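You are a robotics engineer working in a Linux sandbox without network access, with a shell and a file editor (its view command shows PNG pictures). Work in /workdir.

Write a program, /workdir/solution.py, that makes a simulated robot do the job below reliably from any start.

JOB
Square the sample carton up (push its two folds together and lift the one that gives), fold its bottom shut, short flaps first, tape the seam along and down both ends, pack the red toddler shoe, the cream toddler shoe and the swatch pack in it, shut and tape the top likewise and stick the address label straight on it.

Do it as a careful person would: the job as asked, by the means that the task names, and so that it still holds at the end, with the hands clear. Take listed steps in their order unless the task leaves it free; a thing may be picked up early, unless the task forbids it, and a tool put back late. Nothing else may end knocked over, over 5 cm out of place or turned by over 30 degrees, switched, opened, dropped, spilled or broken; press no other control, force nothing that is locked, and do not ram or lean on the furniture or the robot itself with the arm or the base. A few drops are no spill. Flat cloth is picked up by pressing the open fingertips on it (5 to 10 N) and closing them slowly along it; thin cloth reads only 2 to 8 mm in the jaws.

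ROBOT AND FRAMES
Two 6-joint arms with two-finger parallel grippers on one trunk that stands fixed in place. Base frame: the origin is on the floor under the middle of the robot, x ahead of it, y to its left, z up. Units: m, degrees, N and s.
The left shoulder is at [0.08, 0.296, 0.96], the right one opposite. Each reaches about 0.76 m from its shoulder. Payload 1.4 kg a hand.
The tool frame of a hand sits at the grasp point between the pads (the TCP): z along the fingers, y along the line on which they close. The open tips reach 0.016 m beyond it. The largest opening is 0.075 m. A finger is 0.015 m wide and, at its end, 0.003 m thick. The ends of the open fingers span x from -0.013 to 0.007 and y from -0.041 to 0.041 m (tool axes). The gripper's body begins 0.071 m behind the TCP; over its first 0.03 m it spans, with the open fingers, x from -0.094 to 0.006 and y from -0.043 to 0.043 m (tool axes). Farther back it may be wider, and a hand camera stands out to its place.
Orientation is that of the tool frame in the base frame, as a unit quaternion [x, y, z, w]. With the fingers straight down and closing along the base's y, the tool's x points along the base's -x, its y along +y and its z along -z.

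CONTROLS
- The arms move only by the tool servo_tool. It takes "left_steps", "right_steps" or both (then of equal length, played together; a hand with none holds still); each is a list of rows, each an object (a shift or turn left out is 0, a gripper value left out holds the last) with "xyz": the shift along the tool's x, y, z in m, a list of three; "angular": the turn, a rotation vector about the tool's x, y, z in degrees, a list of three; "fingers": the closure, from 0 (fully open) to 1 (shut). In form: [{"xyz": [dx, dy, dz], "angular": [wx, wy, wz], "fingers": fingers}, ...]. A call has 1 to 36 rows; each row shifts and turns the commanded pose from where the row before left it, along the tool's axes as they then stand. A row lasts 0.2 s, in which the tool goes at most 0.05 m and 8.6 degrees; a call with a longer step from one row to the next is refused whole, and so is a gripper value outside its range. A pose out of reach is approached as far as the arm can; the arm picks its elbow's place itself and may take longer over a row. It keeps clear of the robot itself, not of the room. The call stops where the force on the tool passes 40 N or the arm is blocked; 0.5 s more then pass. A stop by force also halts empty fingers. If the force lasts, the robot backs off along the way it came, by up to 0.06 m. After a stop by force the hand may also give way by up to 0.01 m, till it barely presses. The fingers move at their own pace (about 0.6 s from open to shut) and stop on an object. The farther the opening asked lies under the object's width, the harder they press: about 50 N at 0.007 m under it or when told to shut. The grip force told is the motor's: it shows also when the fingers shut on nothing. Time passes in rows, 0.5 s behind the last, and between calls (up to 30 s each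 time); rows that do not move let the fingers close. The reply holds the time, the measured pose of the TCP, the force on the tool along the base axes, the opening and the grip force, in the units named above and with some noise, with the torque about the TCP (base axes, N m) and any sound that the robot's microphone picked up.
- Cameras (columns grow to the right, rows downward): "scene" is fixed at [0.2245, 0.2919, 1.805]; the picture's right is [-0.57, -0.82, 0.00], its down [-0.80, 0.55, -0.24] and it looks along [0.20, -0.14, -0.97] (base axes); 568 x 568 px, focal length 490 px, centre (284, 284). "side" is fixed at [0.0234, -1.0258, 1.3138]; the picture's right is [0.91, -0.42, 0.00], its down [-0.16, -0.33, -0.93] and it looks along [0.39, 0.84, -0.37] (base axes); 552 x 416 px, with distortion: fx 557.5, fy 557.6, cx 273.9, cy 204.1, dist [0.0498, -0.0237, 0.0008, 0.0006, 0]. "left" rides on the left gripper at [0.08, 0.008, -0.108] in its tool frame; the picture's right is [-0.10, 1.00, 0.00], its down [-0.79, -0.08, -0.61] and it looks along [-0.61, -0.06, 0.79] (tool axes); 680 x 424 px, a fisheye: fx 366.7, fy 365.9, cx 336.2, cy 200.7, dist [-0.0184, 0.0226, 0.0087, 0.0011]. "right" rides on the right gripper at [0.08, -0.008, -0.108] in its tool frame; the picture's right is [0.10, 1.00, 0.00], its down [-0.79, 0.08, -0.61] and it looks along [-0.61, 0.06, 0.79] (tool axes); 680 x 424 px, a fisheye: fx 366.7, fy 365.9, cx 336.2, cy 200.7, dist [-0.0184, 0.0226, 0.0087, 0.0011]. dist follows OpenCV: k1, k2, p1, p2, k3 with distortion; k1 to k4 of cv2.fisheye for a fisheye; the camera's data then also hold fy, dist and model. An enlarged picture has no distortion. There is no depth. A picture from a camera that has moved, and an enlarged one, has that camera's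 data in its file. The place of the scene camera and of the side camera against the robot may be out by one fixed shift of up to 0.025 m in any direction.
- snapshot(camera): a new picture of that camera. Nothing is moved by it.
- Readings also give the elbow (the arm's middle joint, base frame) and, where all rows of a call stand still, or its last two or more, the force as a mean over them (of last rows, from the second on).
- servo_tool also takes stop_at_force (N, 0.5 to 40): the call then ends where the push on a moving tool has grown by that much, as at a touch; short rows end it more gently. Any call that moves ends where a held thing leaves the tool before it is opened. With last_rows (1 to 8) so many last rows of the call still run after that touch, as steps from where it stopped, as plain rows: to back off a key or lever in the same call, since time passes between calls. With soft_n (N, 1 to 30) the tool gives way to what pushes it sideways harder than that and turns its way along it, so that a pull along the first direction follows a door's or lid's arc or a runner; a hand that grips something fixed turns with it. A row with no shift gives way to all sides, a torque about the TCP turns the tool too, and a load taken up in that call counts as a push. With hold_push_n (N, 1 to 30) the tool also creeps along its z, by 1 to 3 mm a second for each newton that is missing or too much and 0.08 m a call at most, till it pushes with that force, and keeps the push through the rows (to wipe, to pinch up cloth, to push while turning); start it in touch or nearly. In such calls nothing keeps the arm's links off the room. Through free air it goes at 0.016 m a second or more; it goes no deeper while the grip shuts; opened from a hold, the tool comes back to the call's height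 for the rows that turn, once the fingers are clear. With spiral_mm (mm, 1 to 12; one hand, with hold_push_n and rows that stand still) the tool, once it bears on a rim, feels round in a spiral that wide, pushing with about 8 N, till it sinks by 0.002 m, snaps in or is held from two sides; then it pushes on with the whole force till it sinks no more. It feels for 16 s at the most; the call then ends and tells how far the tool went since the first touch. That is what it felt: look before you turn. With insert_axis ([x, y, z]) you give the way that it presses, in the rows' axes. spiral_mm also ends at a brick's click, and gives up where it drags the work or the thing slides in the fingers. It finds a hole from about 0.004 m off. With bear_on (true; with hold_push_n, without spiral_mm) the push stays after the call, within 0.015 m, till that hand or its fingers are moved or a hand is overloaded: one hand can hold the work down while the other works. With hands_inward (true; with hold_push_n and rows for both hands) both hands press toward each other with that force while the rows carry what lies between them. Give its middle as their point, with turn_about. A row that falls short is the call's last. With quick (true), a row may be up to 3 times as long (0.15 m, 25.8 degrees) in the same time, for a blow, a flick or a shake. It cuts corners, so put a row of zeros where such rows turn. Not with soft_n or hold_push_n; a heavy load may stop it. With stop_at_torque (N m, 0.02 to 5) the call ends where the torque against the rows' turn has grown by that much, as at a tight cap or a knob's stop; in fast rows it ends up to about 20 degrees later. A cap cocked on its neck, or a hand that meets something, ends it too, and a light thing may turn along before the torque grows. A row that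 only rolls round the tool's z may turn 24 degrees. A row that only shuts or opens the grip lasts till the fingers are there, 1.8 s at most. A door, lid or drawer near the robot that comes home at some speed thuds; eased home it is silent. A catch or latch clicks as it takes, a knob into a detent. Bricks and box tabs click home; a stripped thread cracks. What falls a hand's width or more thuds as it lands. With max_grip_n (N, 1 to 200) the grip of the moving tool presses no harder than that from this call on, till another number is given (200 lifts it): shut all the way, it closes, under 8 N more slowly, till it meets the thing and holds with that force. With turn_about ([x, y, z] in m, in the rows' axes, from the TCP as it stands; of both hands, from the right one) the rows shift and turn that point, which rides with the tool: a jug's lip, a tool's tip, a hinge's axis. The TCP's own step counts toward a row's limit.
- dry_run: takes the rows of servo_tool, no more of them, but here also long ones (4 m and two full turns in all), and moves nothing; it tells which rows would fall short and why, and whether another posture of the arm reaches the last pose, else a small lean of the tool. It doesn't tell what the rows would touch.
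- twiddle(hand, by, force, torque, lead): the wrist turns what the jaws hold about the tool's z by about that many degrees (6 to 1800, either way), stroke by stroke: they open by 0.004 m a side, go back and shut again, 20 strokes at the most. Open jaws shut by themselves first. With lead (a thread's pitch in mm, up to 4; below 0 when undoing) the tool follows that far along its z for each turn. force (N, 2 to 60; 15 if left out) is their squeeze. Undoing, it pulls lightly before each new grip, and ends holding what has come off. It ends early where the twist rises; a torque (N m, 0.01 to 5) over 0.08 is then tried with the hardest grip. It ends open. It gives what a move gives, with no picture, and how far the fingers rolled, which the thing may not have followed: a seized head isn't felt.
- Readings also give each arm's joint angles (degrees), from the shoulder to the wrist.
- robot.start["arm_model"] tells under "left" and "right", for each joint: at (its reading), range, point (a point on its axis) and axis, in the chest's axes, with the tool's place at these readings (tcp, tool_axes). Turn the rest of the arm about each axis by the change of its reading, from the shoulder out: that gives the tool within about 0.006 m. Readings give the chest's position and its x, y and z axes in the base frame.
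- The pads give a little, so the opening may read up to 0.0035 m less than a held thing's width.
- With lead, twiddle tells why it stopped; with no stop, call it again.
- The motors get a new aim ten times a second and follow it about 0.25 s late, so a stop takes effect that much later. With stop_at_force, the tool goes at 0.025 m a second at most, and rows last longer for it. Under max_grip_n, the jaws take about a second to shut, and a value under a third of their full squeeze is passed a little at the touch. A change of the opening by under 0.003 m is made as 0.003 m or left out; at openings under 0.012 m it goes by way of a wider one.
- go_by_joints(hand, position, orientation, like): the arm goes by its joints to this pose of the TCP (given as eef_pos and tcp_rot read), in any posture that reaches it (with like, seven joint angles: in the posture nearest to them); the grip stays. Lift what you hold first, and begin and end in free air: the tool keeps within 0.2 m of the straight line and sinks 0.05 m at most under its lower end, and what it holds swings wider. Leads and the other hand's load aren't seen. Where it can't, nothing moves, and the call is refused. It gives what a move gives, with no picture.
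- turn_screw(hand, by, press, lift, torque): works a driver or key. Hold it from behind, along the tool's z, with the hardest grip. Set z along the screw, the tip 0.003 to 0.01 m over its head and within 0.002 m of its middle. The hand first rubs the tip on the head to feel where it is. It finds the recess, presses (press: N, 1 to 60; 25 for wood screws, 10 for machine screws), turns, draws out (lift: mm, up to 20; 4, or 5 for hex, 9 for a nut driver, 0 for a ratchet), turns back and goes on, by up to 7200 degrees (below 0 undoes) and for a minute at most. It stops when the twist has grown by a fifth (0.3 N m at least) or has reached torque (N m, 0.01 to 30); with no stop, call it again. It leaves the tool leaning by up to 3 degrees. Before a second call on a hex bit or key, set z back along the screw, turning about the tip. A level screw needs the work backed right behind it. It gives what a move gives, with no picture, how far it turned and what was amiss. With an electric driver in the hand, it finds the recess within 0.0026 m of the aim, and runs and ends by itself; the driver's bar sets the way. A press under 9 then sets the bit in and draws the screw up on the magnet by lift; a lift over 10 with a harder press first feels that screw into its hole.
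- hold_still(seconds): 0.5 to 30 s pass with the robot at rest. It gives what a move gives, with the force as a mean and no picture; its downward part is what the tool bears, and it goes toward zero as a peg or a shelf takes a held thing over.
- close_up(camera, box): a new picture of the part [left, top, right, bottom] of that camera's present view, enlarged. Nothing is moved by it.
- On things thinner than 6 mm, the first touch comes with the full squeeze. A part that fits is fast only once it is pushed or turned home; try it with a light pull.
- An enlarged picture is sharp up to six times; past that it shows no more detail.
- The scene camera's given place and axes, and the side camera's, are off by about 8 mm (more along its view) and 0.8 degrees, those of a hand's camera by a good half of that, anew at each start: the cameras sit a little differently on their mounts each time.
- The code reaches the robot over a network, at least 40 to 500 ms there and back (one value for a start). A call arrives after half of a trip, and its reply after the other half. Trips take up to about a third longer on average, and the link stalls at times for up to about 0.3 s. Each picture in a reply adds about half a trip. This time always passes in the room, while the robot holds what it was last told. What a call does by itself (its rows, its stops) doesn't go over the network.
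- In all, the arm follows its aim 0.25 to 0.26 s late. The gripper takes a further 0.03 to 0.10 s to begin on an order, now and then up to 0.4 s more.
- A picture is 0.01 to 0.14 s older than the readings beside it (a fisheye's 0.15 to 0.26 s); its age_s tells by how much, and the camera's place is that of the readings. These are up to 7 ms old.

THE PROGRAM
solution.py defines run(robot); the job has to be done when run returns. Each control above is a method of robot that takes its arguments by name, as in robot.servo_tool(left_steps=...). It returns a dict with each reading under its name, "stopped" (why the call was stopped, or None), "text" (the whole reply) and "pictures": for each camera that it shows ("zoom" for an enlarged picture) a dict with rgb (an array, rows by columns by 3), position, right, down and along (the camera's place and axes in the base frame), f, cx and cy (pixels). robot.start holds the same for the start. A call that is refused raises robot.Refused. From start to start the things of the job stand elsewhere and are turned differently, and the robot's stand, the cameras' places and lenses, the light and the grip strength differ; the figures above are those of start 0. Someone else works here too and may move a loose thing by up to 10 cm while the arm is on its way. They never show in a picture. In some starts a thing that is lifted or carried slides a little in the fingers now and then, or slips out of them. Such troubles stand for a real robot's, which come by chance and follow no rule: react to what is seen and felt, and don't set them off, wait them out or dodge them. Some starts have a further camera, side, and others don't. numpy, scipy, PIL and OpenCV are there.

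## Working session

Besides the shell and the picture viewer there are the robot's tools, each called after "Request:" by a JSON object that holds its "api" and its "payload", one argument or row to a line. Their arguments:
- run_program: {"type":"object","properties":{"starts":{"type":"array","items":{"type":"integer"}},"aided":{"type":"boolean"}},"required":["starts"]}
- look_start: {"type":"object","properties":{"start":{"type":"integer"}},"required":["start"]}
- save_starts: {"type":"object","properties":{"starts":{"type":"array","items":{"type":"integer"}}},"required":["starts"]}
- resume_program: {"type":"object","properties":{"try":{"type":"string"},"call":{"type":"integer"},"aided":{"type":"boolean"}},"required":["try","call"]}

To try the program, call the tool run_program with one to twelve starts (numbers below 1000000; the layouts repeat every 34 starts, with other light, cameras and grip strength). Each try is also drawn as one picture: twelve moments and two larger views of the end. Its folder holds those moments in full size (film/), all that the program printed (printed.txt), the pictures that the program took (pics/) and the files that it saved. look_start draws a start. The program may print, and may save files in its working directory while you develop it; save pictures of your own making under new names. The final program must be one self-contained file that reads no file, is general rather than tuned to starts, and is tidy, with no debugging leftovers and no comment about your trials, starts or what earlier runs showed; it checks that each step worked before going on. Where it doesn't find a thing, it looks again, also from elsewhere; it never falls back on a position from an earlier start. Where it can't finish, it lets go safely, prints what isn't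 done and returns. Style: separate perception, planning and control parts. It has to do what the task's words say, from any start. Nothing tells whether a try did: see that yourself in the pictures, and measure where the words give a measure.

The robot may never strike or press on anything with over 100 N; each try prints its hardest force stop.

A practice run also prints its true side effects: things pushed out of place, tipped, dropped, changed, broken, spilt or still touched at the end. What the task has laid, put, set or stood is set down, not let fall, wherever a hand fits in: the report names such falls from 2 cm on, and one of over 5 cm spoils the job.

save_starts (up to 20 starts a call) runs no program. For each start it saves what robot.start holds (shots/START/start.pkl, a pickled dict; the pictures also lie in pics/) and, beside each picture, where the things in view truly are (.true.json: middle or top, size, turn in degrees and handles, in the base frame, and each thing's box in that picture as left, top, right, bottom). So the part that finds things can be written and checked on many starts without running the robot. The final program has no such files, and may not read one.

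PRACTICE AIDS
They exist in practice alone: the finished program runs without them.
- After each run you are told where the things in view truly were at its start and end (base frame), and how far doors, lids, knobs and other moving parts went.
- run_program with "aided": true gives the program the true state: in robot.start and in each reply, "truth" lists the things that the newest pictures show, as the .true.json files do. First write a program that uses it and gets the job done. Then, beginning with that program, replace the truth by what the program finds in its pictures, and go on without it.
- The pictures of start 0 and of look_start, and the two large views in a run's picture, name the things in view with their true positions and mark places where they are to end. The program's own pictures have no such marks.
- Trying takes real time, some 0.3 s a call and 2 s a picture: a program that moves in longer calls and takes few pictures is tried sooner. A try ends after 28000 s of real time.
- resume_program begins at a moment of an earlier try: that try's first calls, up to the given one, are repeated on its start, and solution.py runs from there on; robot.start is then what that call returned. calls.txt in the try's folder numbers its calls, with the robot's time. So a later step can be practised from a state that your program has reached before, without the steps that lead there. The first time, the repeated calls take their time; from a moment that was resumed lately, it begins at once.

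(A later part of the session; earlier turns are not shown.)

View /workdir/pics/a.png

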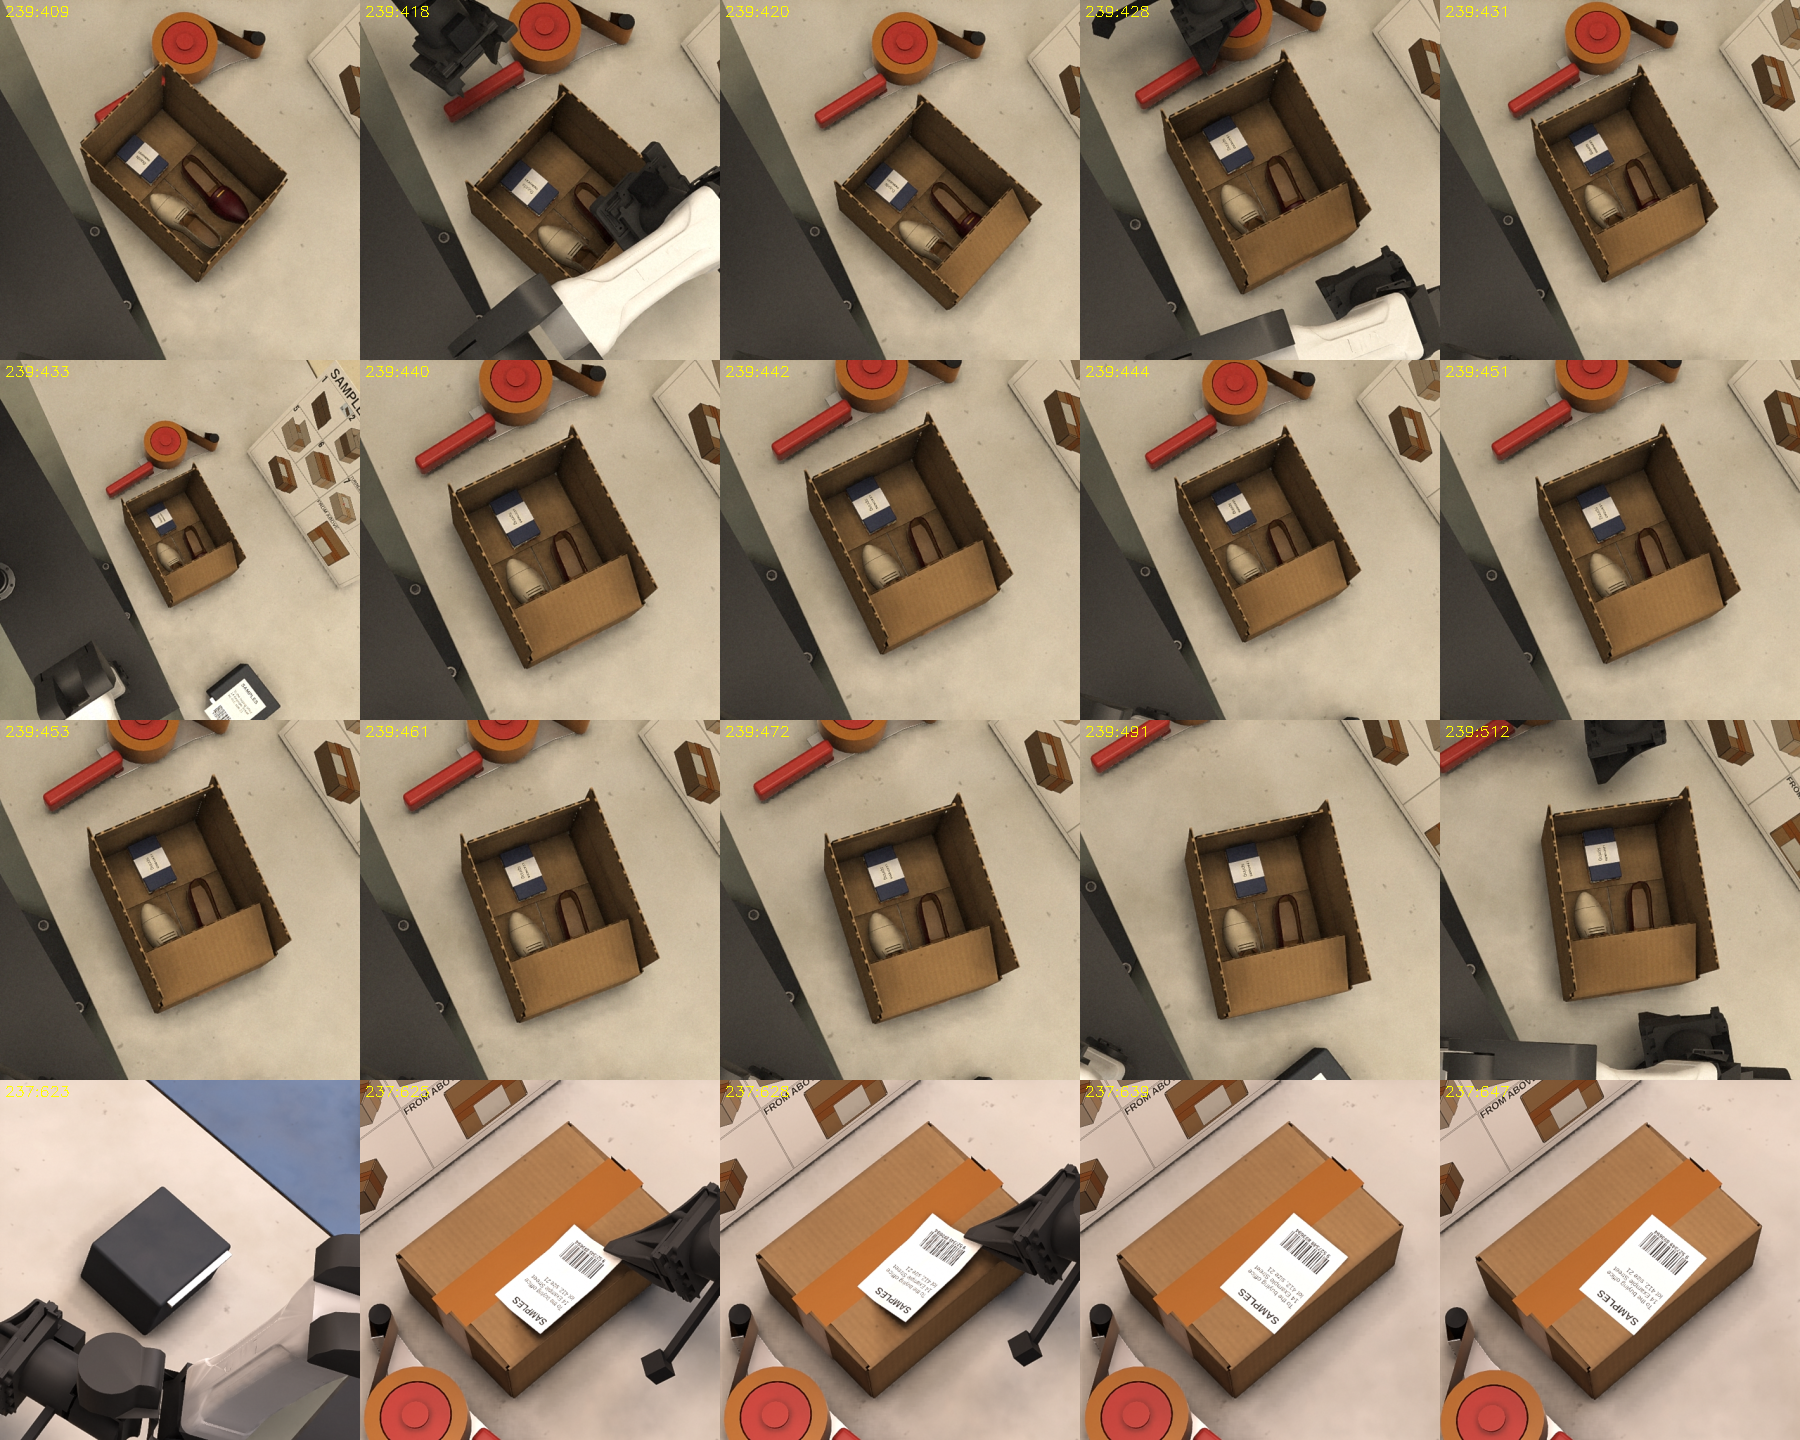

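```bash
cd /workdir && wc -l src/*.py && cat src/e_job.py
```

```text
   411 src/a_geometry.py
   628 src/b_perception.py
   900 src/c_planning.py
   207 src/d_control.py
   838 src/e_job.py
  2984 total

# ======================================================================================================
# JOB
# ======================================================================================================

FINDERS = {'gun': find_gun, 'label': find_label_on_feeder, 'red shoe': find_red_shoe, 'cream shoe': find_cream_shoe,
           'swatch pack': find_swatch}
SIGHTS = ((25, 30, 0), (0, 12, 0), (-5, 5, 45), (25, 10, 90), (5, 30, 90))
TRIES = 8
FLAP_BEGUN, FLAP_DOWN = 28, 40
ROLLER_SWAYS, GRASP_SWAYS = (0, 0.007, -0.007, 0.012, -0.012), (0, 0, 0.009, -0.009, 0.017, -0.017)


class GivenUp(Trouble):
    """A step has failed in all of its tries."""


def retried(step):
    """A step that is begun anew after a mishap."""
    def tries(job, *arguments):
        for mishaps in itertools.count():
            job.mishaps = mishaps
            try:
                return step(job, *arguments)
            except GivenUp:
                raise
            except Trouble as trouble:
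                if mishaps == TRIES - 1:
                    raise GivenUp(trouble) from trouble
                print(f'Trying again: {trouble}.')
            job.let_go()
            if job.carton:
                job.see_carton(job.carton, *job.hoped)

    return tries


def feasible(stroke, limit=2):
    if stroke.strain > limit:
        raise Trouble('the arms have no room for it')
    return stroke


def carry(phases, names, old, new):
    """Makes phases follow work that has gone from one place to another."""
    for name in names:
        phases[name] = {hand: [aim.carried(old, new) for aim in path] for hand, path in phases[name].items()}


class Missed(Trouble):
    """The fingers have shut on something of the wrong width."""


class Stubbed(Trouble):
    """A finger has come down on the thing that it was to pass."""


@dataclass
class Held:
    """A thing in a hand, with the phases that take it from its place and balls round it."""
    name: str
    hand: str
    phases: dict
    balls: np.ndarray


@dataclass
class Trim:
    """What a way is shifted by after it has gone amiss: to either side in turn, farther on, and higher up."""
    offsets: tuple
    sways: int = 0
    farther: float = 0.0
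    higher: float = 0.0

    @property
    def aside(self):
        return self.offsets[self.sways % len(self.offsets)]


class Job:
    def __init__(self, robot):
        self.arms, self.eyes = Arms(robot), Eyes(robot)
        self.bench = Bench((0, 1), {})
        self.carton = self.station = self.held = self.gun_home = None
        self.hoped, self.mishaps = [], 0
        self.flaps_free = self.strip_laid = self.gun_taken = False
        self.roller_trim, self.grasp_trim, self.label_bite = Trim(ROLLER_SWAYS), Trim(GRASP_SWAYS), 0.011

    def steps(self):
        return [('find the things', self.survey),
                ('square the carton up', self.square),
                ('stand it bottom up', self.stand_up),
                ('fold the short bottom flaps', partial(self.fold_short_flaps, 152)),
                ('fold the long bottom flaps', self.fold_long_flaps),
                ('tape the bottom', self.tape),
                ('turn the carton over', self.turn_over),
                ('pack the swatch pack', partial(self.pack, 'swatch pack', (0.081, 0))),
                ('turn the free end to the right', self.turn_round),
                ('pack the red shoe', partial(self.pack, 'red shoe', (0.041, 0.034))),
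                ('pack the cream shoe', partial(self.pack, 'cream shoe', (0.041, -0.031))),
                ('fold the short top flaps', partial(self.fold_short_flaps, 110)),
                ('fold the long top flaps', self.fold_long_flaps),
                ('tape the top', self.tape),
                ('stick the label on', self.stick_label),
                ('press the label down', self.press_label)]

    # --- Getting about ---

    def load(self, hand):
        return self.held.balls if self.held and self.held.hand == hand else NO_BALLS

    def balls(self, *hands):
        arms = self.arms
        return np.vstack([arm_balls(hand, arms.true_joints(hand), arms.opening(hand), self.load(hand)) for hand in hands or SIDE])

    def travel(self, goals):
        """Takes hands to their goals round all that stands in the way: together if they can, else one by one."""
        arms = self.arms
        carried = [self.held.name] if self.held and self.held.name != 'label' else []
        boxes = self.bench.boxes(*carried) + (self.carton.boxes() if self.carton else [UNSEEN_THINGS])

        def route(hand, other):
            goal = goals[hand]
            return find_route(hand, arms.true_joints(hand), inverse(hand, goal.tcp, goal.axes)[0].clip(JOINT_LOW, JOINT_HIGH),
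                              max(goal.opening, arms.opening(hand)), self.load(hand), boxes, other)

        def swept(hand, way):
            return arm_balls(hand, way, FULL_OPENING, self.load(hand))

        def aims(hand, way):
            """The fingers stay as they are until they are well away."""
            early = replace(goals[hand], opening=arms.aim[hand].opening)
            return [aim_of(hand, joints, early if index < len(way) / 2 else goals[hand]) for index, joints in enumerate(way)] + [goals[hand]]

        def follow(ways):
            every = 3 if max(np.abs(np.diff(way, axis=0)).max() for way in ways.values()) < 2.5 else 1
            arms.move({hand: aims(hand, way[every:-1:every]) for hand, way in ways.items()}, step=0.025 if self.held else 0.04, swing=8)

        if len(goals) == 2:
            ways = {hand: route(hand, NO_BALLS)[0] for hand in goals}
            first, second = (swept(*item) for item in ways.items())
            gaps = gap_between(first, second)
            out_of_step = np.r_[gap_between(first[3:], second[:-3]), gap_between(first[:-3], second[3:])]
            if min(*gaps, *out_of_step) > min(0.03, gaps[0] - 0.003, gaps[-1] - 0.003):
                return follow(ways)
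        for hand in sorted(goals, key=lambda hand: -SIDE[hand] * (goals[hand].tcp - arms.pose(hand)[0])[1]):
            follow({hand: route(hand, self.balls(of_hand(hand, 'right', 'left')))[0]})

    def stand_aside(self, *hands, swing=55):
        self.travel({hand: aside(hand, swing) for hand in hands or SIDE})

    def come(self, paths):
        self.travel({hand: path[0] for hand, path in paths.items()})
        if any(path[1:] for path in paths.values()):
            self.arms.move({hand: path[1:] or path for hand, path in paths.items()}, step=0.018)
        self.arms.settle(*paths)
        if any(np.linalg.norm(self.arms.lag(hand)) > 0.025 for hand in paths):
            raise Blocked('a hand does not get to its place')

    def ready(self, plan):
        """The stroke of a plan; the carton is first shifted if it overhangs the table or the arms have too little room."""
        def in_place():
            planned, overhang = plan(self.carton, self.bench), -self.bench.room_for(self.carton)[0]
            return replace(planned, strain=max(planned.strain, min(overhang / 0.025, 1.9)))

        stroke = in_place()
        for _ in range(2):
            better = stroke if stroke.sound else best_place(plan, self.carton, self.bench)
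            if better.strain > stroke.strain - 0.15:
                break
            self.shift(better.place)
            stroke = in_place()
        return feasible(stroke)

    def draw_back(self):
        """Both hands stop pushing and leave the work the way their fingers came."""
        def way_out(hand):
            aim, empty = self.arms.where(hand), not self.held or self.held.hand != hand
            if empty:
                aim = replace(aim, weight=0.0, opening=min(self.arms.opening(hand) + 0.008, FULL_OPENING))
            if isinstance(self.carton, Carton) and self.carton.upper == OPEN and self.carton.hollow().distance(aim.tcp) < -0.015:
                way = [aim.shifted(UP * (self.carton.rim + FLAP + 0.05 - aim.tcp[2]))]
            else:
                way = [aim.shifted(UP * up - aim.axes[:, 2] * back * empty) for up, back in ((0.004, 0.05), (0.04, 0.06))]
            return [aim] + [within_reach(hand, clear) for clear in way]

        with suppress(Blocked):
            self.arms.work({hand: way_out(hand) for hand in SIDE})

    def let_go(self):
        """Frees the hands after a mishap; what they still hold goes back to its place."""
        for _ in range(3):
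            if self.held and not self.holds(self.held.name, self.held.hand):
                self.held = None
            self.draw_back()
            with suppress(Blocked):
                if self.held:
                    self.put_back()
                return self.stand_aside()
        raise Trouble('the hands do not get free')

    # --- Looking ---

    def look(self, centre, radius):
        return self.eyes.zoom(centre, radius, self.balls())

    def hand_view(self, hand):
        return self.eyes.hand_view(hand, self.arms.pose(hand), self.arms.read_pose(hand))

    def see_carton(self, *states):
        """Finds the carton in one of these states, the first being the one expected."""
        self.carton = states[0]
        for swing, radius, least in ((None, 0.25, 0.86), (45, 0.28, 0.8), (85, 0.42, 0.8)):
            if swing:
                self.stand_aside(swing=swing)
            look = self.look(at_height(self.carton.centre, TABLE + 0.08), radius + 0.04 * isinstance(self.carton, FlatCarton))
            found = find_carton(look, *states, least=least)
            if found:
                break
        found = found or find_carton(look, *states, bent=True)
        if not found:
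            raise Trouble('the carton is not as it should be')
        fallen = isinstance(found, Carton) and found.lying and found.shear < -82
        self.carton, self.hoped = found.flattened() if fallen else found, []

    def long_flap_angles(self):
        for swing in (None, 60, 95):
            if swing:
                self.stand_aside(swing=swing)
            look = self.look(self.carton.middle, 0.25)
            angles = [flap_angle(look, self.carton, way * self.carton.across) for way in (-1, 1)]
            if None not in angles:
                return angles
        raise Trouble('the flaps are not to be seen')

    def search(self, known):
        """Looks for a thing: where it was, then all over the table with the arms out of the way, then from the hands."""
        if known:
            yield self.look(known.centre, 0.2)
        for swing in (95, 60):
            self.stand_aside(swing=swing)
            if known:
                yield self.look(known.centre, 0.25)
            yield from (self.look(np.array([x, y, TABLE]), 0.3) for y in (0.42, 0.15, -0.12, -0.4) for x in (0.44, 0.68))
        spots = [np.array([x, y, TABLE]) for y in (0.42, 0.17, -0.4) for x in (0.33, 0.46, 0.6)]
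        for spot in [known.centre] + spots if known else spots:
            stroke = plan_peek(spot, self.bench, self.carton.boxes())
            if stroke.strain < 1:
                (hand,) = stroke.phases['come']
                self.come(stroke.phases['come'])
                yield self.eyes.from_above(self.hand_view(hand))

    def see_thing(self, name, looks=()):
        for look in itertools.chain(looks, self.search(self.bench.things.get(name))):
            found = FINDERS[name](look)
            if found:
                self.bench.things[name] = found
                return found
        raise Trouble(f'the {name} is nowhere to be seen')

    @retried
    def calibrate(self):
        arms, eyes = self.arms, self.eyes
        for swing in (70, 100):
            self.stand_aside(swing=swing)
            flat = find_flat_carton(eyes.overview(self.balls())) or find_flat_carton(self.look(np.array([0.45, -0.1, TABLE]), 0.4))
            if flat:
                break
        else:
            raise Trouble('the carton is nowhere to be seen')
        hand_looks = {hand: [] for hand in SIDE}
        for angles in SIGHTS:
            stroke = plan_sight(flat, self.bench, *angles)
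            with suppress(Blocked):
                if stroke.strain < 1.5:
                    self.come(stroke.phases['come'])
                    for hand in SIDE:
                        hand_looks[hand].append((eyes.as_read(hand), arms.joints(hand)))
        if len(hand_looks['left']) < 3:
            raise Trouble('the hands do not get a sight of the carton')
        self.stand_aside(swing=95)
        scene_look = self.look(flat.centre, 0.29)
        still = find_carton(scene_look, flat)
        if not still or np.linalg.norm(still.centre - flat.centre) > 0.012:
            raise Trouble('the carton has moved')
        calibration = Calibration(still, scene_look, hand_looks)
        if calibration.solve() < 0.55:
            raise Trouble('the cameras disagree about the carton')
        arms.correct(calibration.arm_error)
        eyes.scene_error, eyes.mount_error = calibration.scene_error, calibration.mount_error
        self.carton = calibration.flat

    def survey(self):
        self.calibrate()
        self.bench.edge = find_table_edge(self.eyes.overview(self.balls()))
        looks = [self.look(np.array([0.46, y, TABLE]), 0.28) for y in (0.32, -0.38)]
        for name in FINDERS:
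            self.see_thing(name, looks)
        self.gun_home = self.bench.things['gun']

    # --- Taking things ---

    def holds(self, name, hand):
        least, most = self.bench.things[name].GRIPPED
        return least < self.arms.opening(hand) < most

    def grasp(self, name, phases, widest=FULL_OPENING):
        arms, (hand,) = self.arms, phases['grasp']
        self.come(phases['reach'])
        arms.move(phases['grasp'], step=0.01)
        if np.linalg.norm(arms.lag(hand)) > 0.014:
            raise Stubbed(f'the fingers do not get round the {name}')
        arms.settle(hand)
        self.pinch(name, phases, widest)

    def pinch(self, name, phases, widest=FULL_OPENING):
        arms, (hand,) = self.arms, phases['grasp']
        arms.grip(hand, 0, self.bench.things[name].SQUEEZE)
        arms.wait(0.5)
        if not self.holds(name, hand) or arms.opening(hand) > widest:
            self.release(phases)
            raise Missed(f'the fingers missed the {name}')

    def lift(self, held, paths, step=0.012):
        self.held = held
        self.arms.work(paths, step)
        if not self.holds(held.name, held.hand):
            raise Trouble(f'the {held.name} slipped out')

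    def open_hand(self, hand, opening):
        self.arms.relieve(hand)
        self.arms.grip(hand, opening)
        self.held = None

    def release(self, phases):
        """Opens the fingers and takes the hand back the way that it came for a thing."""
        (hand,) = phases['grasp']
        way = (phases['reach'][hand] + phases['grasp'][hand])[::-1]
        self.open_hand(hand, way[0].opening)
< truncated lines 347-511 >
... (near, far))))
        self.hoped = [replace(self.carton, upper=(short, *long)) for long in outcomes]

    def fold(self, stroke):
        """Folds flaps and keeps them down for a while, so that they spring back less."""
        arms = self.arms
        *work, (_, ease), (_, go) = stroke.phases.items()
        self.hope_for_flaps(*stroke.result.upper)
        for phase in work:
            self.push_flaps(*phase)
        arms.wait(14)
        arms.work(ease)
        arms.move(go, step=0.02)
        self.see_carton(stroke.result)

    @retried
    def fold_short_flaps(self, bend):
        """Both at once; after a mishap, one at a time and with the long flaps bent out of their way."""
        backings = SIDE if self.mishaps else [None]
        if self.mishaps:
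            self.handle(self.ready(partial(plan_spread, bend=min(14 + 3 * self.mishaps, 26))))
        if self.carton.upper == self.carton.lower == OPEN:
            self.handle(plan_bend(self.carton, self.bench))
        for backing in backings:
            self.fold(self.ready(partial(plan_short_flaps, bend=bend, backing=backing)))

    def straddle(self):
        """Folds one long flap after the other. The first draws the carton along, so it is looked at again in between."""
        stroke = self.ready(plan_straddle)
        phases = stroke.phases
        self.hope_for_flaps(*SPRUNG)
        for name in ('come', 'hold', 'work', 'leave'):
            self.push_flaps(name, phases.pop(name))
        drawn = replace(self.carton.moved(*-0.014 * self.carton.across[:2]), upper=(90, 0, 57))
        self.stand_aside('right', swing=30)
        self.carton = find_carton(self.look(drawn.middle, 0.25), drawn, least=0.8, most_hidden=0.45) or drawn
        carry(phases, set(phases) - {'yield'}, stroke.place, self.carton)
        self.fold(Stroke(phases, result=replace(self.carton, upper=SPRUNG)))

    @retried
    def fold_long_flaps(self):
        """Till both stay so far down that a hand from above will shut them."""
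        short, *long = self.carton.upper
        if self.mishaps or any(long):
            long = self.long_flap_angles()
            self.see_carton(replace(self.carton, upper=(short, *long)))
        if min(long) > FLAP_DOWN:
            return
        if max(long) <= FLAP_BEGUN and (short < 85 or self.mishaps):
            self.straddle()
        else:
            self.fold(self.ready(plan_long_flaps))
        if min(self.long_flap_angles()) <= FLAP_DOWN:
            raise Trouble('a long flap stands up again')

    # --- Taping ---

    def tape(self):
        """Two strips that overlap in the middle of the seam, each running down one end."""
        self.flaps_free = True
        self.tape_left_half()
        self.tidy_gun()
        self.turn_round()
        self.tape_left_half()
        self.tidy_gun()

    def tidy_gun(self):
        """Fetches a gun that has slipped on its way back. If that fails, the work can go on until the gun is needed again."""
        try:
            if self.gun_taken:
                self.gun_at_hand()
        except GivenUp as trouble:
            print(f'The tape gun is not back in its place: {trouble}.')
            self.let_go()

    @retried
    def gun_at_hand(self):
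        """Finds the gun. Where someone else has put it is its new home; one that has fallen is first brought back."""
        for _ in range(6):
            self.stand_aside('left', swing=95 if self.gun_taken else 55)
            gun = self.see_thing('gun')
            if not gun.cant and not self.gun_taken or gun.is_like(self.gun_home):
                break
            for name, known in self.bench.things.items():
                self.bench.things[name] = FINDERS[name](self.look(known.centre, 0.25)) or known
            stroke = self.ready(partial(plan_fetch_gun, home=self.gun_home))
            if stroke.result.is_like(gun):
                break
            self.fetch_gun(stroke)
        else:
            raise Trouble('the gun does not lie right')
        self.gun_taken = False
        if np.linalg.norm((gun.centre - self.gun_home.centre)[:2]) > 0.028:
            self.gun_home = gun

    def fetch_gun(self, stroke):
        """The fingers go down as far as they can, for the gun may have fallen on something."""
        arms, phases = self.arms, stroke.phases
        self.come(phases['reach'])
        arms.work(phases['grasp'], 0.008)
        arms.relieve('left')
        self.gun_taken = True
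        self.pinch('gun', phases)
        self.lift(Held('gun', 'left', phases, stroke.load), phases['lift'])
        self.travel({'left': phases['over']['left'][0]})
        arms.work(phases['lay'], 0.008)
        opened, *away = phases['go']['left']
        self.open_hand('left', opened.opening)
        self.bench.things['gun'] = stroke.result
        arms.work({'left': away})

    @retried
    def tape_left_half(self):
        trim = self.roller_trim
        if not self.strip_laid:
            if self.mishaps and self.flaps_free:
                self.fold_long_flaps()
            self.gun_at_hand()
            self.use_gun()
        laid, self.strip_laid = self.strip_laid, False
        end, *seam = taped(self.look(self.carton.middle, 0.2), self.carton, self.carton.top)[:6]
        if not end or not all(seam):
            trim.farther = min(trim.farther + 0.005 * (not end), 0.012)
            trim.sways += not all(seam) or trim.farther > 0.007
            raise Trouble('the tape does not cover the seam')
        self.carton = replace(self.carton, upper=SHUT, shear=0.0)
        if not laid:
            raise Trouble('the tape does not run down the end')

    def use_gun(self):
        """The right hand holds the flaps shut while the left takes the gun, lays a strip and puts the gun back."""
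        arms = self.arms
        stroke = self.ready(plan_tape)
        phases, (tilt, make_phases) = stroke.phases, stroke.result
        self.come(phases['come'])
        arms.work(phases['hold'], 0.006)
        if arms.lag('right')[2] < -0.014:
            raise Trouble('the flaps do not shut')
        self.hoped, self.carton = [self.carton], replace(self.carton, upper=SHUT, shear=0.0)
        self.grasp('gun', phases, widest=0.028)
        self.bench.things['gun'], self.gun_taken = self.gun_home, True
        self.lift(Held('gun', 'left', gun_phases(self.gun_home, tilt), stroke.load), phases['lift'])
        trim = self.roller_trim
        for _ in range(0 if self.strip_laid else 3):
            self.come(make_phases(tilt)['over'])
            middle, axes = Hold.at(Gun.GRIP, tilt).pose(*arms.pose('left'))
            droop, slide = find_held_gun(self.look(middle + axes @ Gun.ROLL, 0.11), middle, axes)
            tilt += 0.8 * droop
            rips = self.lay_strip(make_phases(tilt), self.carton.across * trim.aside - slide)
            if rips is None:
                trim.higher -= 0.009
            elif rips < 2:
                trim.sways += 1
            elif rips == 2:
                trim.higher += 0.006
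            else:
                self.strip_laid = True
                break
        self.put_back()
        self.gun_taken = False
        arms.work(phases['release'], 0.008)
        self.see_carton(self.carton, *self.hoped)

    def lay_strip(self, phases, offset):
        """Runs the roller along the seam and down the end.

        Tells how often tape was heard to unroll on the way down, or None if the roller met the end too high and ran back over it.
        """
        arms, trim, out, across = self.arms, self.roller_trim, -self.carton.along, self.carton.across
        lead, rise, heard = 0.0, 0.0, ''

        def roll(paths, shift=ZERO):
            nonlocal lead, heard
            arms.work({**paths, 'left': [aim.shifted(offset + shift + across * lead + UP * rise) for aim in paths['left']]}, 0.006, 3)
            lead, heard = np.clip(0.4 * lead + 0.6 * arms.lag('left') @ across, -0.012, 0.012), heard + arms.heard
            self.flaps_free &= 'rip' not in heard

        def rips():
            return heard[heard.find('rip'):].split('snap')[0].count('rip')

        arms.move({'left': [phases['over']['left'][-1].shifted(offset)]}, step=0.006)
        for name in ('press', 'seam', 'end'):
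            roll(phases[name], out * (trim.farther + np.clip(arms.lag('left') @ out, -0.015, 0.015)) * (name == 'end'))
            if np.linalg.norm(arms.lag('left')) > 0.035:
                trim.farther -= 0.007
                raise Trouble('the roller has left the carton')
        rise = trim.higher - arms.lag('left')[2].clip(-0.012, 0.012)
        roll(phases['round'])
        heard = ''
        roll(phases['lean'])
        sunk, leg = arms.lag('left')[2], phases['leg']['left']
        overrun = np.linalg.norm(arms.lag('left')) > 0.03 and sunk < 0.015
        if overrun:
            arms.work({'left': [arms.where('left')]})
            roll(phases['round'])
        else:
            if sunk > 0.001:
                roll({'left': phases['lean']['left'][-1:]}, UP * min(sunk + 0.003, 0.012))
            for aim in leg:
                roll({'left': [aim]})
                if arms.point('left')[2] < leg[-1].point[2] + rise - 0.006:
                    break
            if rips() == 2:
                roll({'left': [aim]}, -UP * 0.011)
        roll(phases['ease'])
        arms.work(phases['cut'], 0.015)
        arms.move(phases['go'], step=0.02)
        return None if overrun else rips()

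    # --- Packing and labelling ---

    @retried
    def pack(self, name, spot):
        arms, trim, is_shoe = self.arms, self.grasp_trim, 'shoe' in name
        self.stand_aside(swing=95)
        if self.carton.hollow().distance(self.see_thing(name).centre) < 0:
            del self.bench.things[name]
            return
        plan = partial(plan_pack, name=name, spot=spot, heelward=trim.farther * is_shoe, sway=trim.aside)
        for _ in range(2):
            stroke = plan(self.carton, self.bench)
            if all(stroke.gets_to(phase, self.bench.boxes(name)[1:]) for phase in ('reach', 'grasp')):
                break
            self.draw_clear(name)
        stroke = self.ready(plan)
        phases = stroke.phases
        self.stand_aside('right', swing=95)

        def near_end():
            (middle, axes), (length, _, height) = stroke.result.pose(*arms.pose('left')), self.bench.things[name].SIZE
            return self.hand_view('left'), middle + axes @ (0.022 - length / 2, 0, -height / 2)

        try:
            self.grasp(name, phases)
        except (Missed, Stubbed) as mishap:
            trim.farther = min(trim.farther + 0.006 * isinstance(mishap, Missed), 0.012)
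            trim.sways += 1
            raise
        self.lift(Held(name, 'left', phases, stroke.load), phases['lift'])
        lifted = near_end() if is_shoe else None
        self.come(phases['over'])
        if lifted and is_background([lifted, near_end()]):
            raise Trouble(f'the {name} is held too near its end')
        for aim in phases['lower']['left']:
            arms.move({'left': [aim]}, step=0.012)
            if arms.lag('left')[2] < -0.015 and arms.point('left')[2] > TABLE + 0.065:
                raise Trouble(f'the {name} does not go in')
        arms.work(phases['set'], 0.004)
        if not self.holds(name, 'left'):
            raise Trouble(f'the {name} slipped out')
        arms.grip('left', phases['go']['left'][0].opening)
        self.held, self.grasp_trim = None, Trim(GRASP_SWAYS)
        del self.bench.things[name]
        arms.work(phases['go'], 0.015)
        self.see_carton(self.carton)

    def draw_clear(self, name):
        arms, phases = self.arms, feasible(plan_draw_clear(self.carton, self.bench, name), 3).phases
        self.come(phases['come'])
        arms.work(phases['touch'], 0.008)
        felt = UP * max(-arms.lag('left')[2] - 0.004, 0)
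        arms.work({'left': [aim.shifted(felt) for aim in phases['work']['left']]}, 0.008)
        self.stand_aside(swing=95)
        self.see_thing(name)

    def see_label(self, shape=Label.sheet):
        label, self.carton = find_label_on_carton(self.look(self.carton.middle, 0.2), self.carton, shape)
        return label

    @retried
    def stick_label(self):
        arms = self.arms
        self.stand_aside(swing=95)
        if self.mishaps and self.see_label():
            return
        self.see_thing('label')
        stroke = self.ready(partial(plan_label, bite=self.label_bite))
        phases = stroke.phases
        self.stand_aside('left')
        try:
            self.grasp('label', phases)
        except Missed:
            self.label_bite -= 0.006
            raise
        self.lift(Held('label', 'right', phases, np.array([[0, 0, 0.06, 0.05]])), phases['lift'], 0.006)
        self.come(phases['over'])
        self.held.balls = NO_BALLS
        if find_label_on_feeder(self.look(self.bench.things['label'].centre, 0.22)):
            self.held, self.label_bite = None, self.label_bite + 0.005
            raise Trouble('the fingers missed the label')
        self.lay_label_straight(phases, stroke.result)
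        arms.work(phases['touch'], 0.006)
        carry(phases, ('near', 'pin', 'unpin'), stroke.place, self.carton)
        self.come(phases['near'])
        arms.work(phases['pin'], 0.006)
        arms.grip('right', 0.011)
        self.held = None
        arms.work(phases['go'], 0.006)
        arms.work(phases['unpin'])

    def lay_label_straight(self, phases, lay):
        """The label twists in the fingers as it is peeled off, so it is laid loosely, looked at, and lifted again if it lies askew."""
        for last in [False] * 4 + [True]:
            self.arms.move(phases['lay'], step=0.008)
            seen, wanted = self.see_label(Label.held_sheet), lay(self.carton)
            if last or not seen or abs(seen.heading - wanted.heading) < 1.5 and abs((seen.centre - wanted.centre) @ wanted.across) < 0.006:
                return
            self.arms.move({'right': phases['lay']['right'][::-1]}, step=0.008)
            carry(phases, ('lay', 'touch', 'go'), seen, wanted)

    @retried
    def press_label(self):
        self.stand_aside()
        label = self.see_label()
        if label:
            spot = (label.centre - self.carton.centre)[:2] @ self.carton.axes[:2, :2]
            self.handle(self.ready(partial(plan_press_label, spot=spot)))
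            self.stand_aside()
            label = self.see_label()
        if not label or abs(label.heading - self.carton.heading) > 8:
            raise GivenUp('the label does not sit straight on the carton')


def run(robot):
    job = Job(robot)
    steps = job.steps()
    for done, (_, step) in enumerate(steps):
        try:
            step()
        except (Trouble, robot.Refused) as trouble:
            with suppress(Trouble, robot.Refused):
                job.let_go()
            print(f'Stopped: {trouble}. Not done: {", ".join(name for name, _ in steps[done:])}.')
            return
    print('The carton is packed, taped and labelled.')
```

```bash
cd /workdir && sed -n 345,515p src/e_job.py
```

```text
        self.arms.work({hand: [replace(phases['grasp'][hand][-1], opening=0)]}, 0.006)
        self.release(phases)

    # --- Moving the carton ---

    def handle(self, stroke, *outcomes):
        """Plays a stroke that needs no feeling, and looks at what came of it: its result, another of the outcomes, or nothing."""
        come, *work, go = stroke.phases.values()
        self.come(come)
        self.hoped = [stroke.result, *outcomes]
        for paths in work:
            self.arms.work(paths)
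        self.arms.move(go, step=0.02)
        self.see_carton(*self.hoped, self.carton)

    def drag(self, stroke):
        """Slides the flat carton; the hands lead by as much as its friction holds them back."""
        def led(hand, aim):
            """No hand is sent much lower than it has got, for the carton may lie on something."""
            return aim.shifted(lead[hand] + UP * max(arms.point(hand)[2] - 0.015 - aim.point[2], 0))

        arms, lead, flat = self.arms, {hand: ZERO for hand in SIDE}, stroke.result
        self.come(stroke.phases['come'])
        self.hoped = [flat] if isinstance(self.carton, FlatCarton) else [flat.opened(40), flat.opened(20), flat]
        for aims in zip(*stroke.phases['pull'].values()):
            arms.work({hand: [led(hand, aim)] for hand, aim in zip(SIDE, aims)}, 0.007)
            for hand, aim in zip(SIDE, aims):
                lead[hand] = at_height(lead[hand] + 0.7 * (aim.point - arms.point(hand)), 0).clip(-0.045, 0.045)
        rise = stroke.phases['go']['left'][0].point - stroke.phases['pull']['left'][-1].point
        arms.work({hand: [arms.where(hand), arms.where(hand).shifted(rise)] for hand in SIDE})
        self.carton = self.hoped[0]
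        self.stand_aside()
        self.see_carton(*self.hoped)

    @retried
    def shift(self, goal):
        """Brings the carton as close to the goal as the hands can."""
        def distance(carton):
            carton = carton.flattened() if flat else carton
            return math.hypot((goal.heading - carton.heading) / 7, np.linalg.norm((goal.centre - carton.centre)[:2]) / 0.016)

        flat = isinstance(goal, FlatCarton)
        for _ in range(7):
            if distance(self.carton) < 1:
                return
            stroke = (plan_drag if flat else plan_shift)(self.carton, self.bench, goal)
            if distance(stroke.result) > distance(self.carton) - 0.5:
                return
            (self.drag if flat else self.handle)(stroke)

    def turn_round(self):
        heading = self.carton.heading + 180
        for liked in (self.carton.centre, self.station.centre, self.station.centre - AHEAD * 0.04):
            self.shift(replace(self.carton, centre=turning_spot(liked, self.bench), heading=heading))
            if abs(self.carton.heading - heading) < 60:
                self.carton = self.carton.moved(0, 0, -180)
                return
        raise Trouble('the carton does not turn round')

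    @retried
    def stand_up(self):
        arms = self.arms
        beside_gun = np.array([0.4, self.bench.things['gun'].centre[1] - 0.25, TABLE])
        self.station = plan_tape(Carton(beside_gun, -85, SHUT), self.bench, movable=True).place
        if isinstance(self.carton, FlatCarton) or self.carton.lying:
            self.square()
            stroke = feasible(plan_stand(self.carton, self.bench, self.station), 3)
            phases, (hand,) = stroke.phases, stroke.phases['come']
            self.stand_aside(of_hand(hand, 'right', 'left'))
            self.hoped = [stroke.result, replace(self.carton, shear=-40)]
            self.come(phases['come'])
            if arms.lag(hand)[2] < -0.008:
                raise Trouble('a finger rests on the flap')
            arms.move(phases['grasp'], step=0.01)
            arms.settle(hand)
            arms.work(phases['hook'], 0.008)
            arms.grip(hand, 0, 25)
            if arms.opening(hand) < 0.0015:
                arms.move({hand: (phases['come'][hand] + phases['grasp'][hand])[::-1]})
                raise Trouble('the fingers missed the flap')
            arms.work(phases['swing'])
            arms.grip(hand, 0.03)
            arms.work(phases['set'], 0.006)
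            arms.move(phases['go'], step=0.015)
            self.see_carton(*self.hoped, self.carton)
        if isinstance(self.carton, FlatCarton) or self.carton.lying:
            raise Trouble('the carton did not stand up')

    @retried
    def turn_over(self):
        """By quarter turns, in which the carton may also roll on between the fingertips."""
        for _ in range(5):
            if self.carton.upper == OPEN and not self.carton.lying:
                return
            stroke = self.ready(partial(plan_tip, goal=self.station))
            self.handle(stroke, stroke.result.tipped())
        raise Trouble('the carton did not turn over')

    # --- Folding ---

    @retried
    def square(self):
        arms = self.arms
        if isinstance(self.carton, Carton) and abs(self.carton.shear) < 15:
            return
        stroke = self.ready(plan_square)
        phases, along = stroke.phases, self.carton.along
        felt = {hand: ZERO for hand in SIDE}
        self.hoped = [stroke.result] + [replace(stroke.result, shear=shear) for shear in (-45, -65)]

        def work(paths, step=0.012, effort=1):
            arms.work({hand: [aim.shifted(felt[hand], push=aim.push * effort) for aim in path] for hand, path in paths.items()}, step)

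        def closing():
            """How much the hands still lack of their way toward each other."""
            return (arms.lag('left') - arms.lag('right')) @ along

        if isinstance(self.carton, FlatCarton):
            self.come(phases['come'])
            work(phases['touch'], 0.005)
            if any(arms.lag(hand)[2] < -0.015 for hand in SIDE):
                raise Trouble('a fingertip does not get down beside its fold')
            work(phases['close'], 0.005)
            felt = {hand: -along * (arms.lag(hand) @ along) - UP * arms.lag(hand)[2].clip(-0.005, 0.005) for hand in SIDE}
            if abs((felt['left'] - felt['right']) @ along) > 0.022:
                raise Trouble('the fingertips missed the folds')
            work(phases['lift'], 0.005)
            lifted = closing()
            if lifted < -0.04:
                raise Trouble('the fingertips lost the folds')
            work(phases['press'])
            work(phases['raise'])
            for effort in (1, 1.4, 1.9):
                work({hand: path[-1:] for hand, path in phases['raise'].items()}, effort=effort)
                if -0.045 < closing() < lifted + 0.0055 - 0.009 * (effort - 1):
                    break
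            else:
                work({hand: [replace(path[-1], push=path[-1].push * share) for share in (1, 0)] for hand, path in phases['close'].items()})
                raise Trouble('the fold did not give')
            work(phases['open'], effort=effort)
            work(phases['regrip'])
        else:
            self.come({hand: [path[-1].shifted(UP * up) for up in (0.1, 0.003)] for hand, path in phases['regrip'].items()})
        for name in ('erect', 'bear', 'yield', 'overbend'):
            work(phases[name], 0.02 if name == 'yield' else 0.012)
        arms.wait(14)
        work(phases['ease'])
        arms.move(phases['go'])
        self.see_carton(*self.hoped, self.carton)
        if isinstance(self.carton, FlatCarton) or abs(self.carton.shear) > 15:
            raise Trouble('the carton is not square')

    def push_flaps(self, name, paths):
        (self.come if name.startswith('come') else self.arms.work)(paths)
        if any(np.linalg.norm(self.arms.lag(hand)) > (0.015 if name in ('come', 'hold') else 0.028) for hand in paths):
            raise Trouble('a flap does not go down')

    def hope_for_flaps(self, short, near, far):
        """After a mishap, either long flap may or may not have been folded."""
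        outcomes = itertools.product(*({old, new} for old, new in zip(self.carton.upper[1:], (near, far))))
        self.hoped = [replace(self.carton, upper=(short, *long)) for long in outcomes]

    def fold(self, stroke):
        """Folds flaps and keeps them down for a while, so that they spring back less."""
        arms = self.arms
        *work, (_, ease), (_, go) = stroke.phases.items()
        self.hope_for_flaps(*stroke.result.upper)
        for phase in work:
            self.push_flaps(*phase)
        arms.wait(14)
        arms.work(ease)
```

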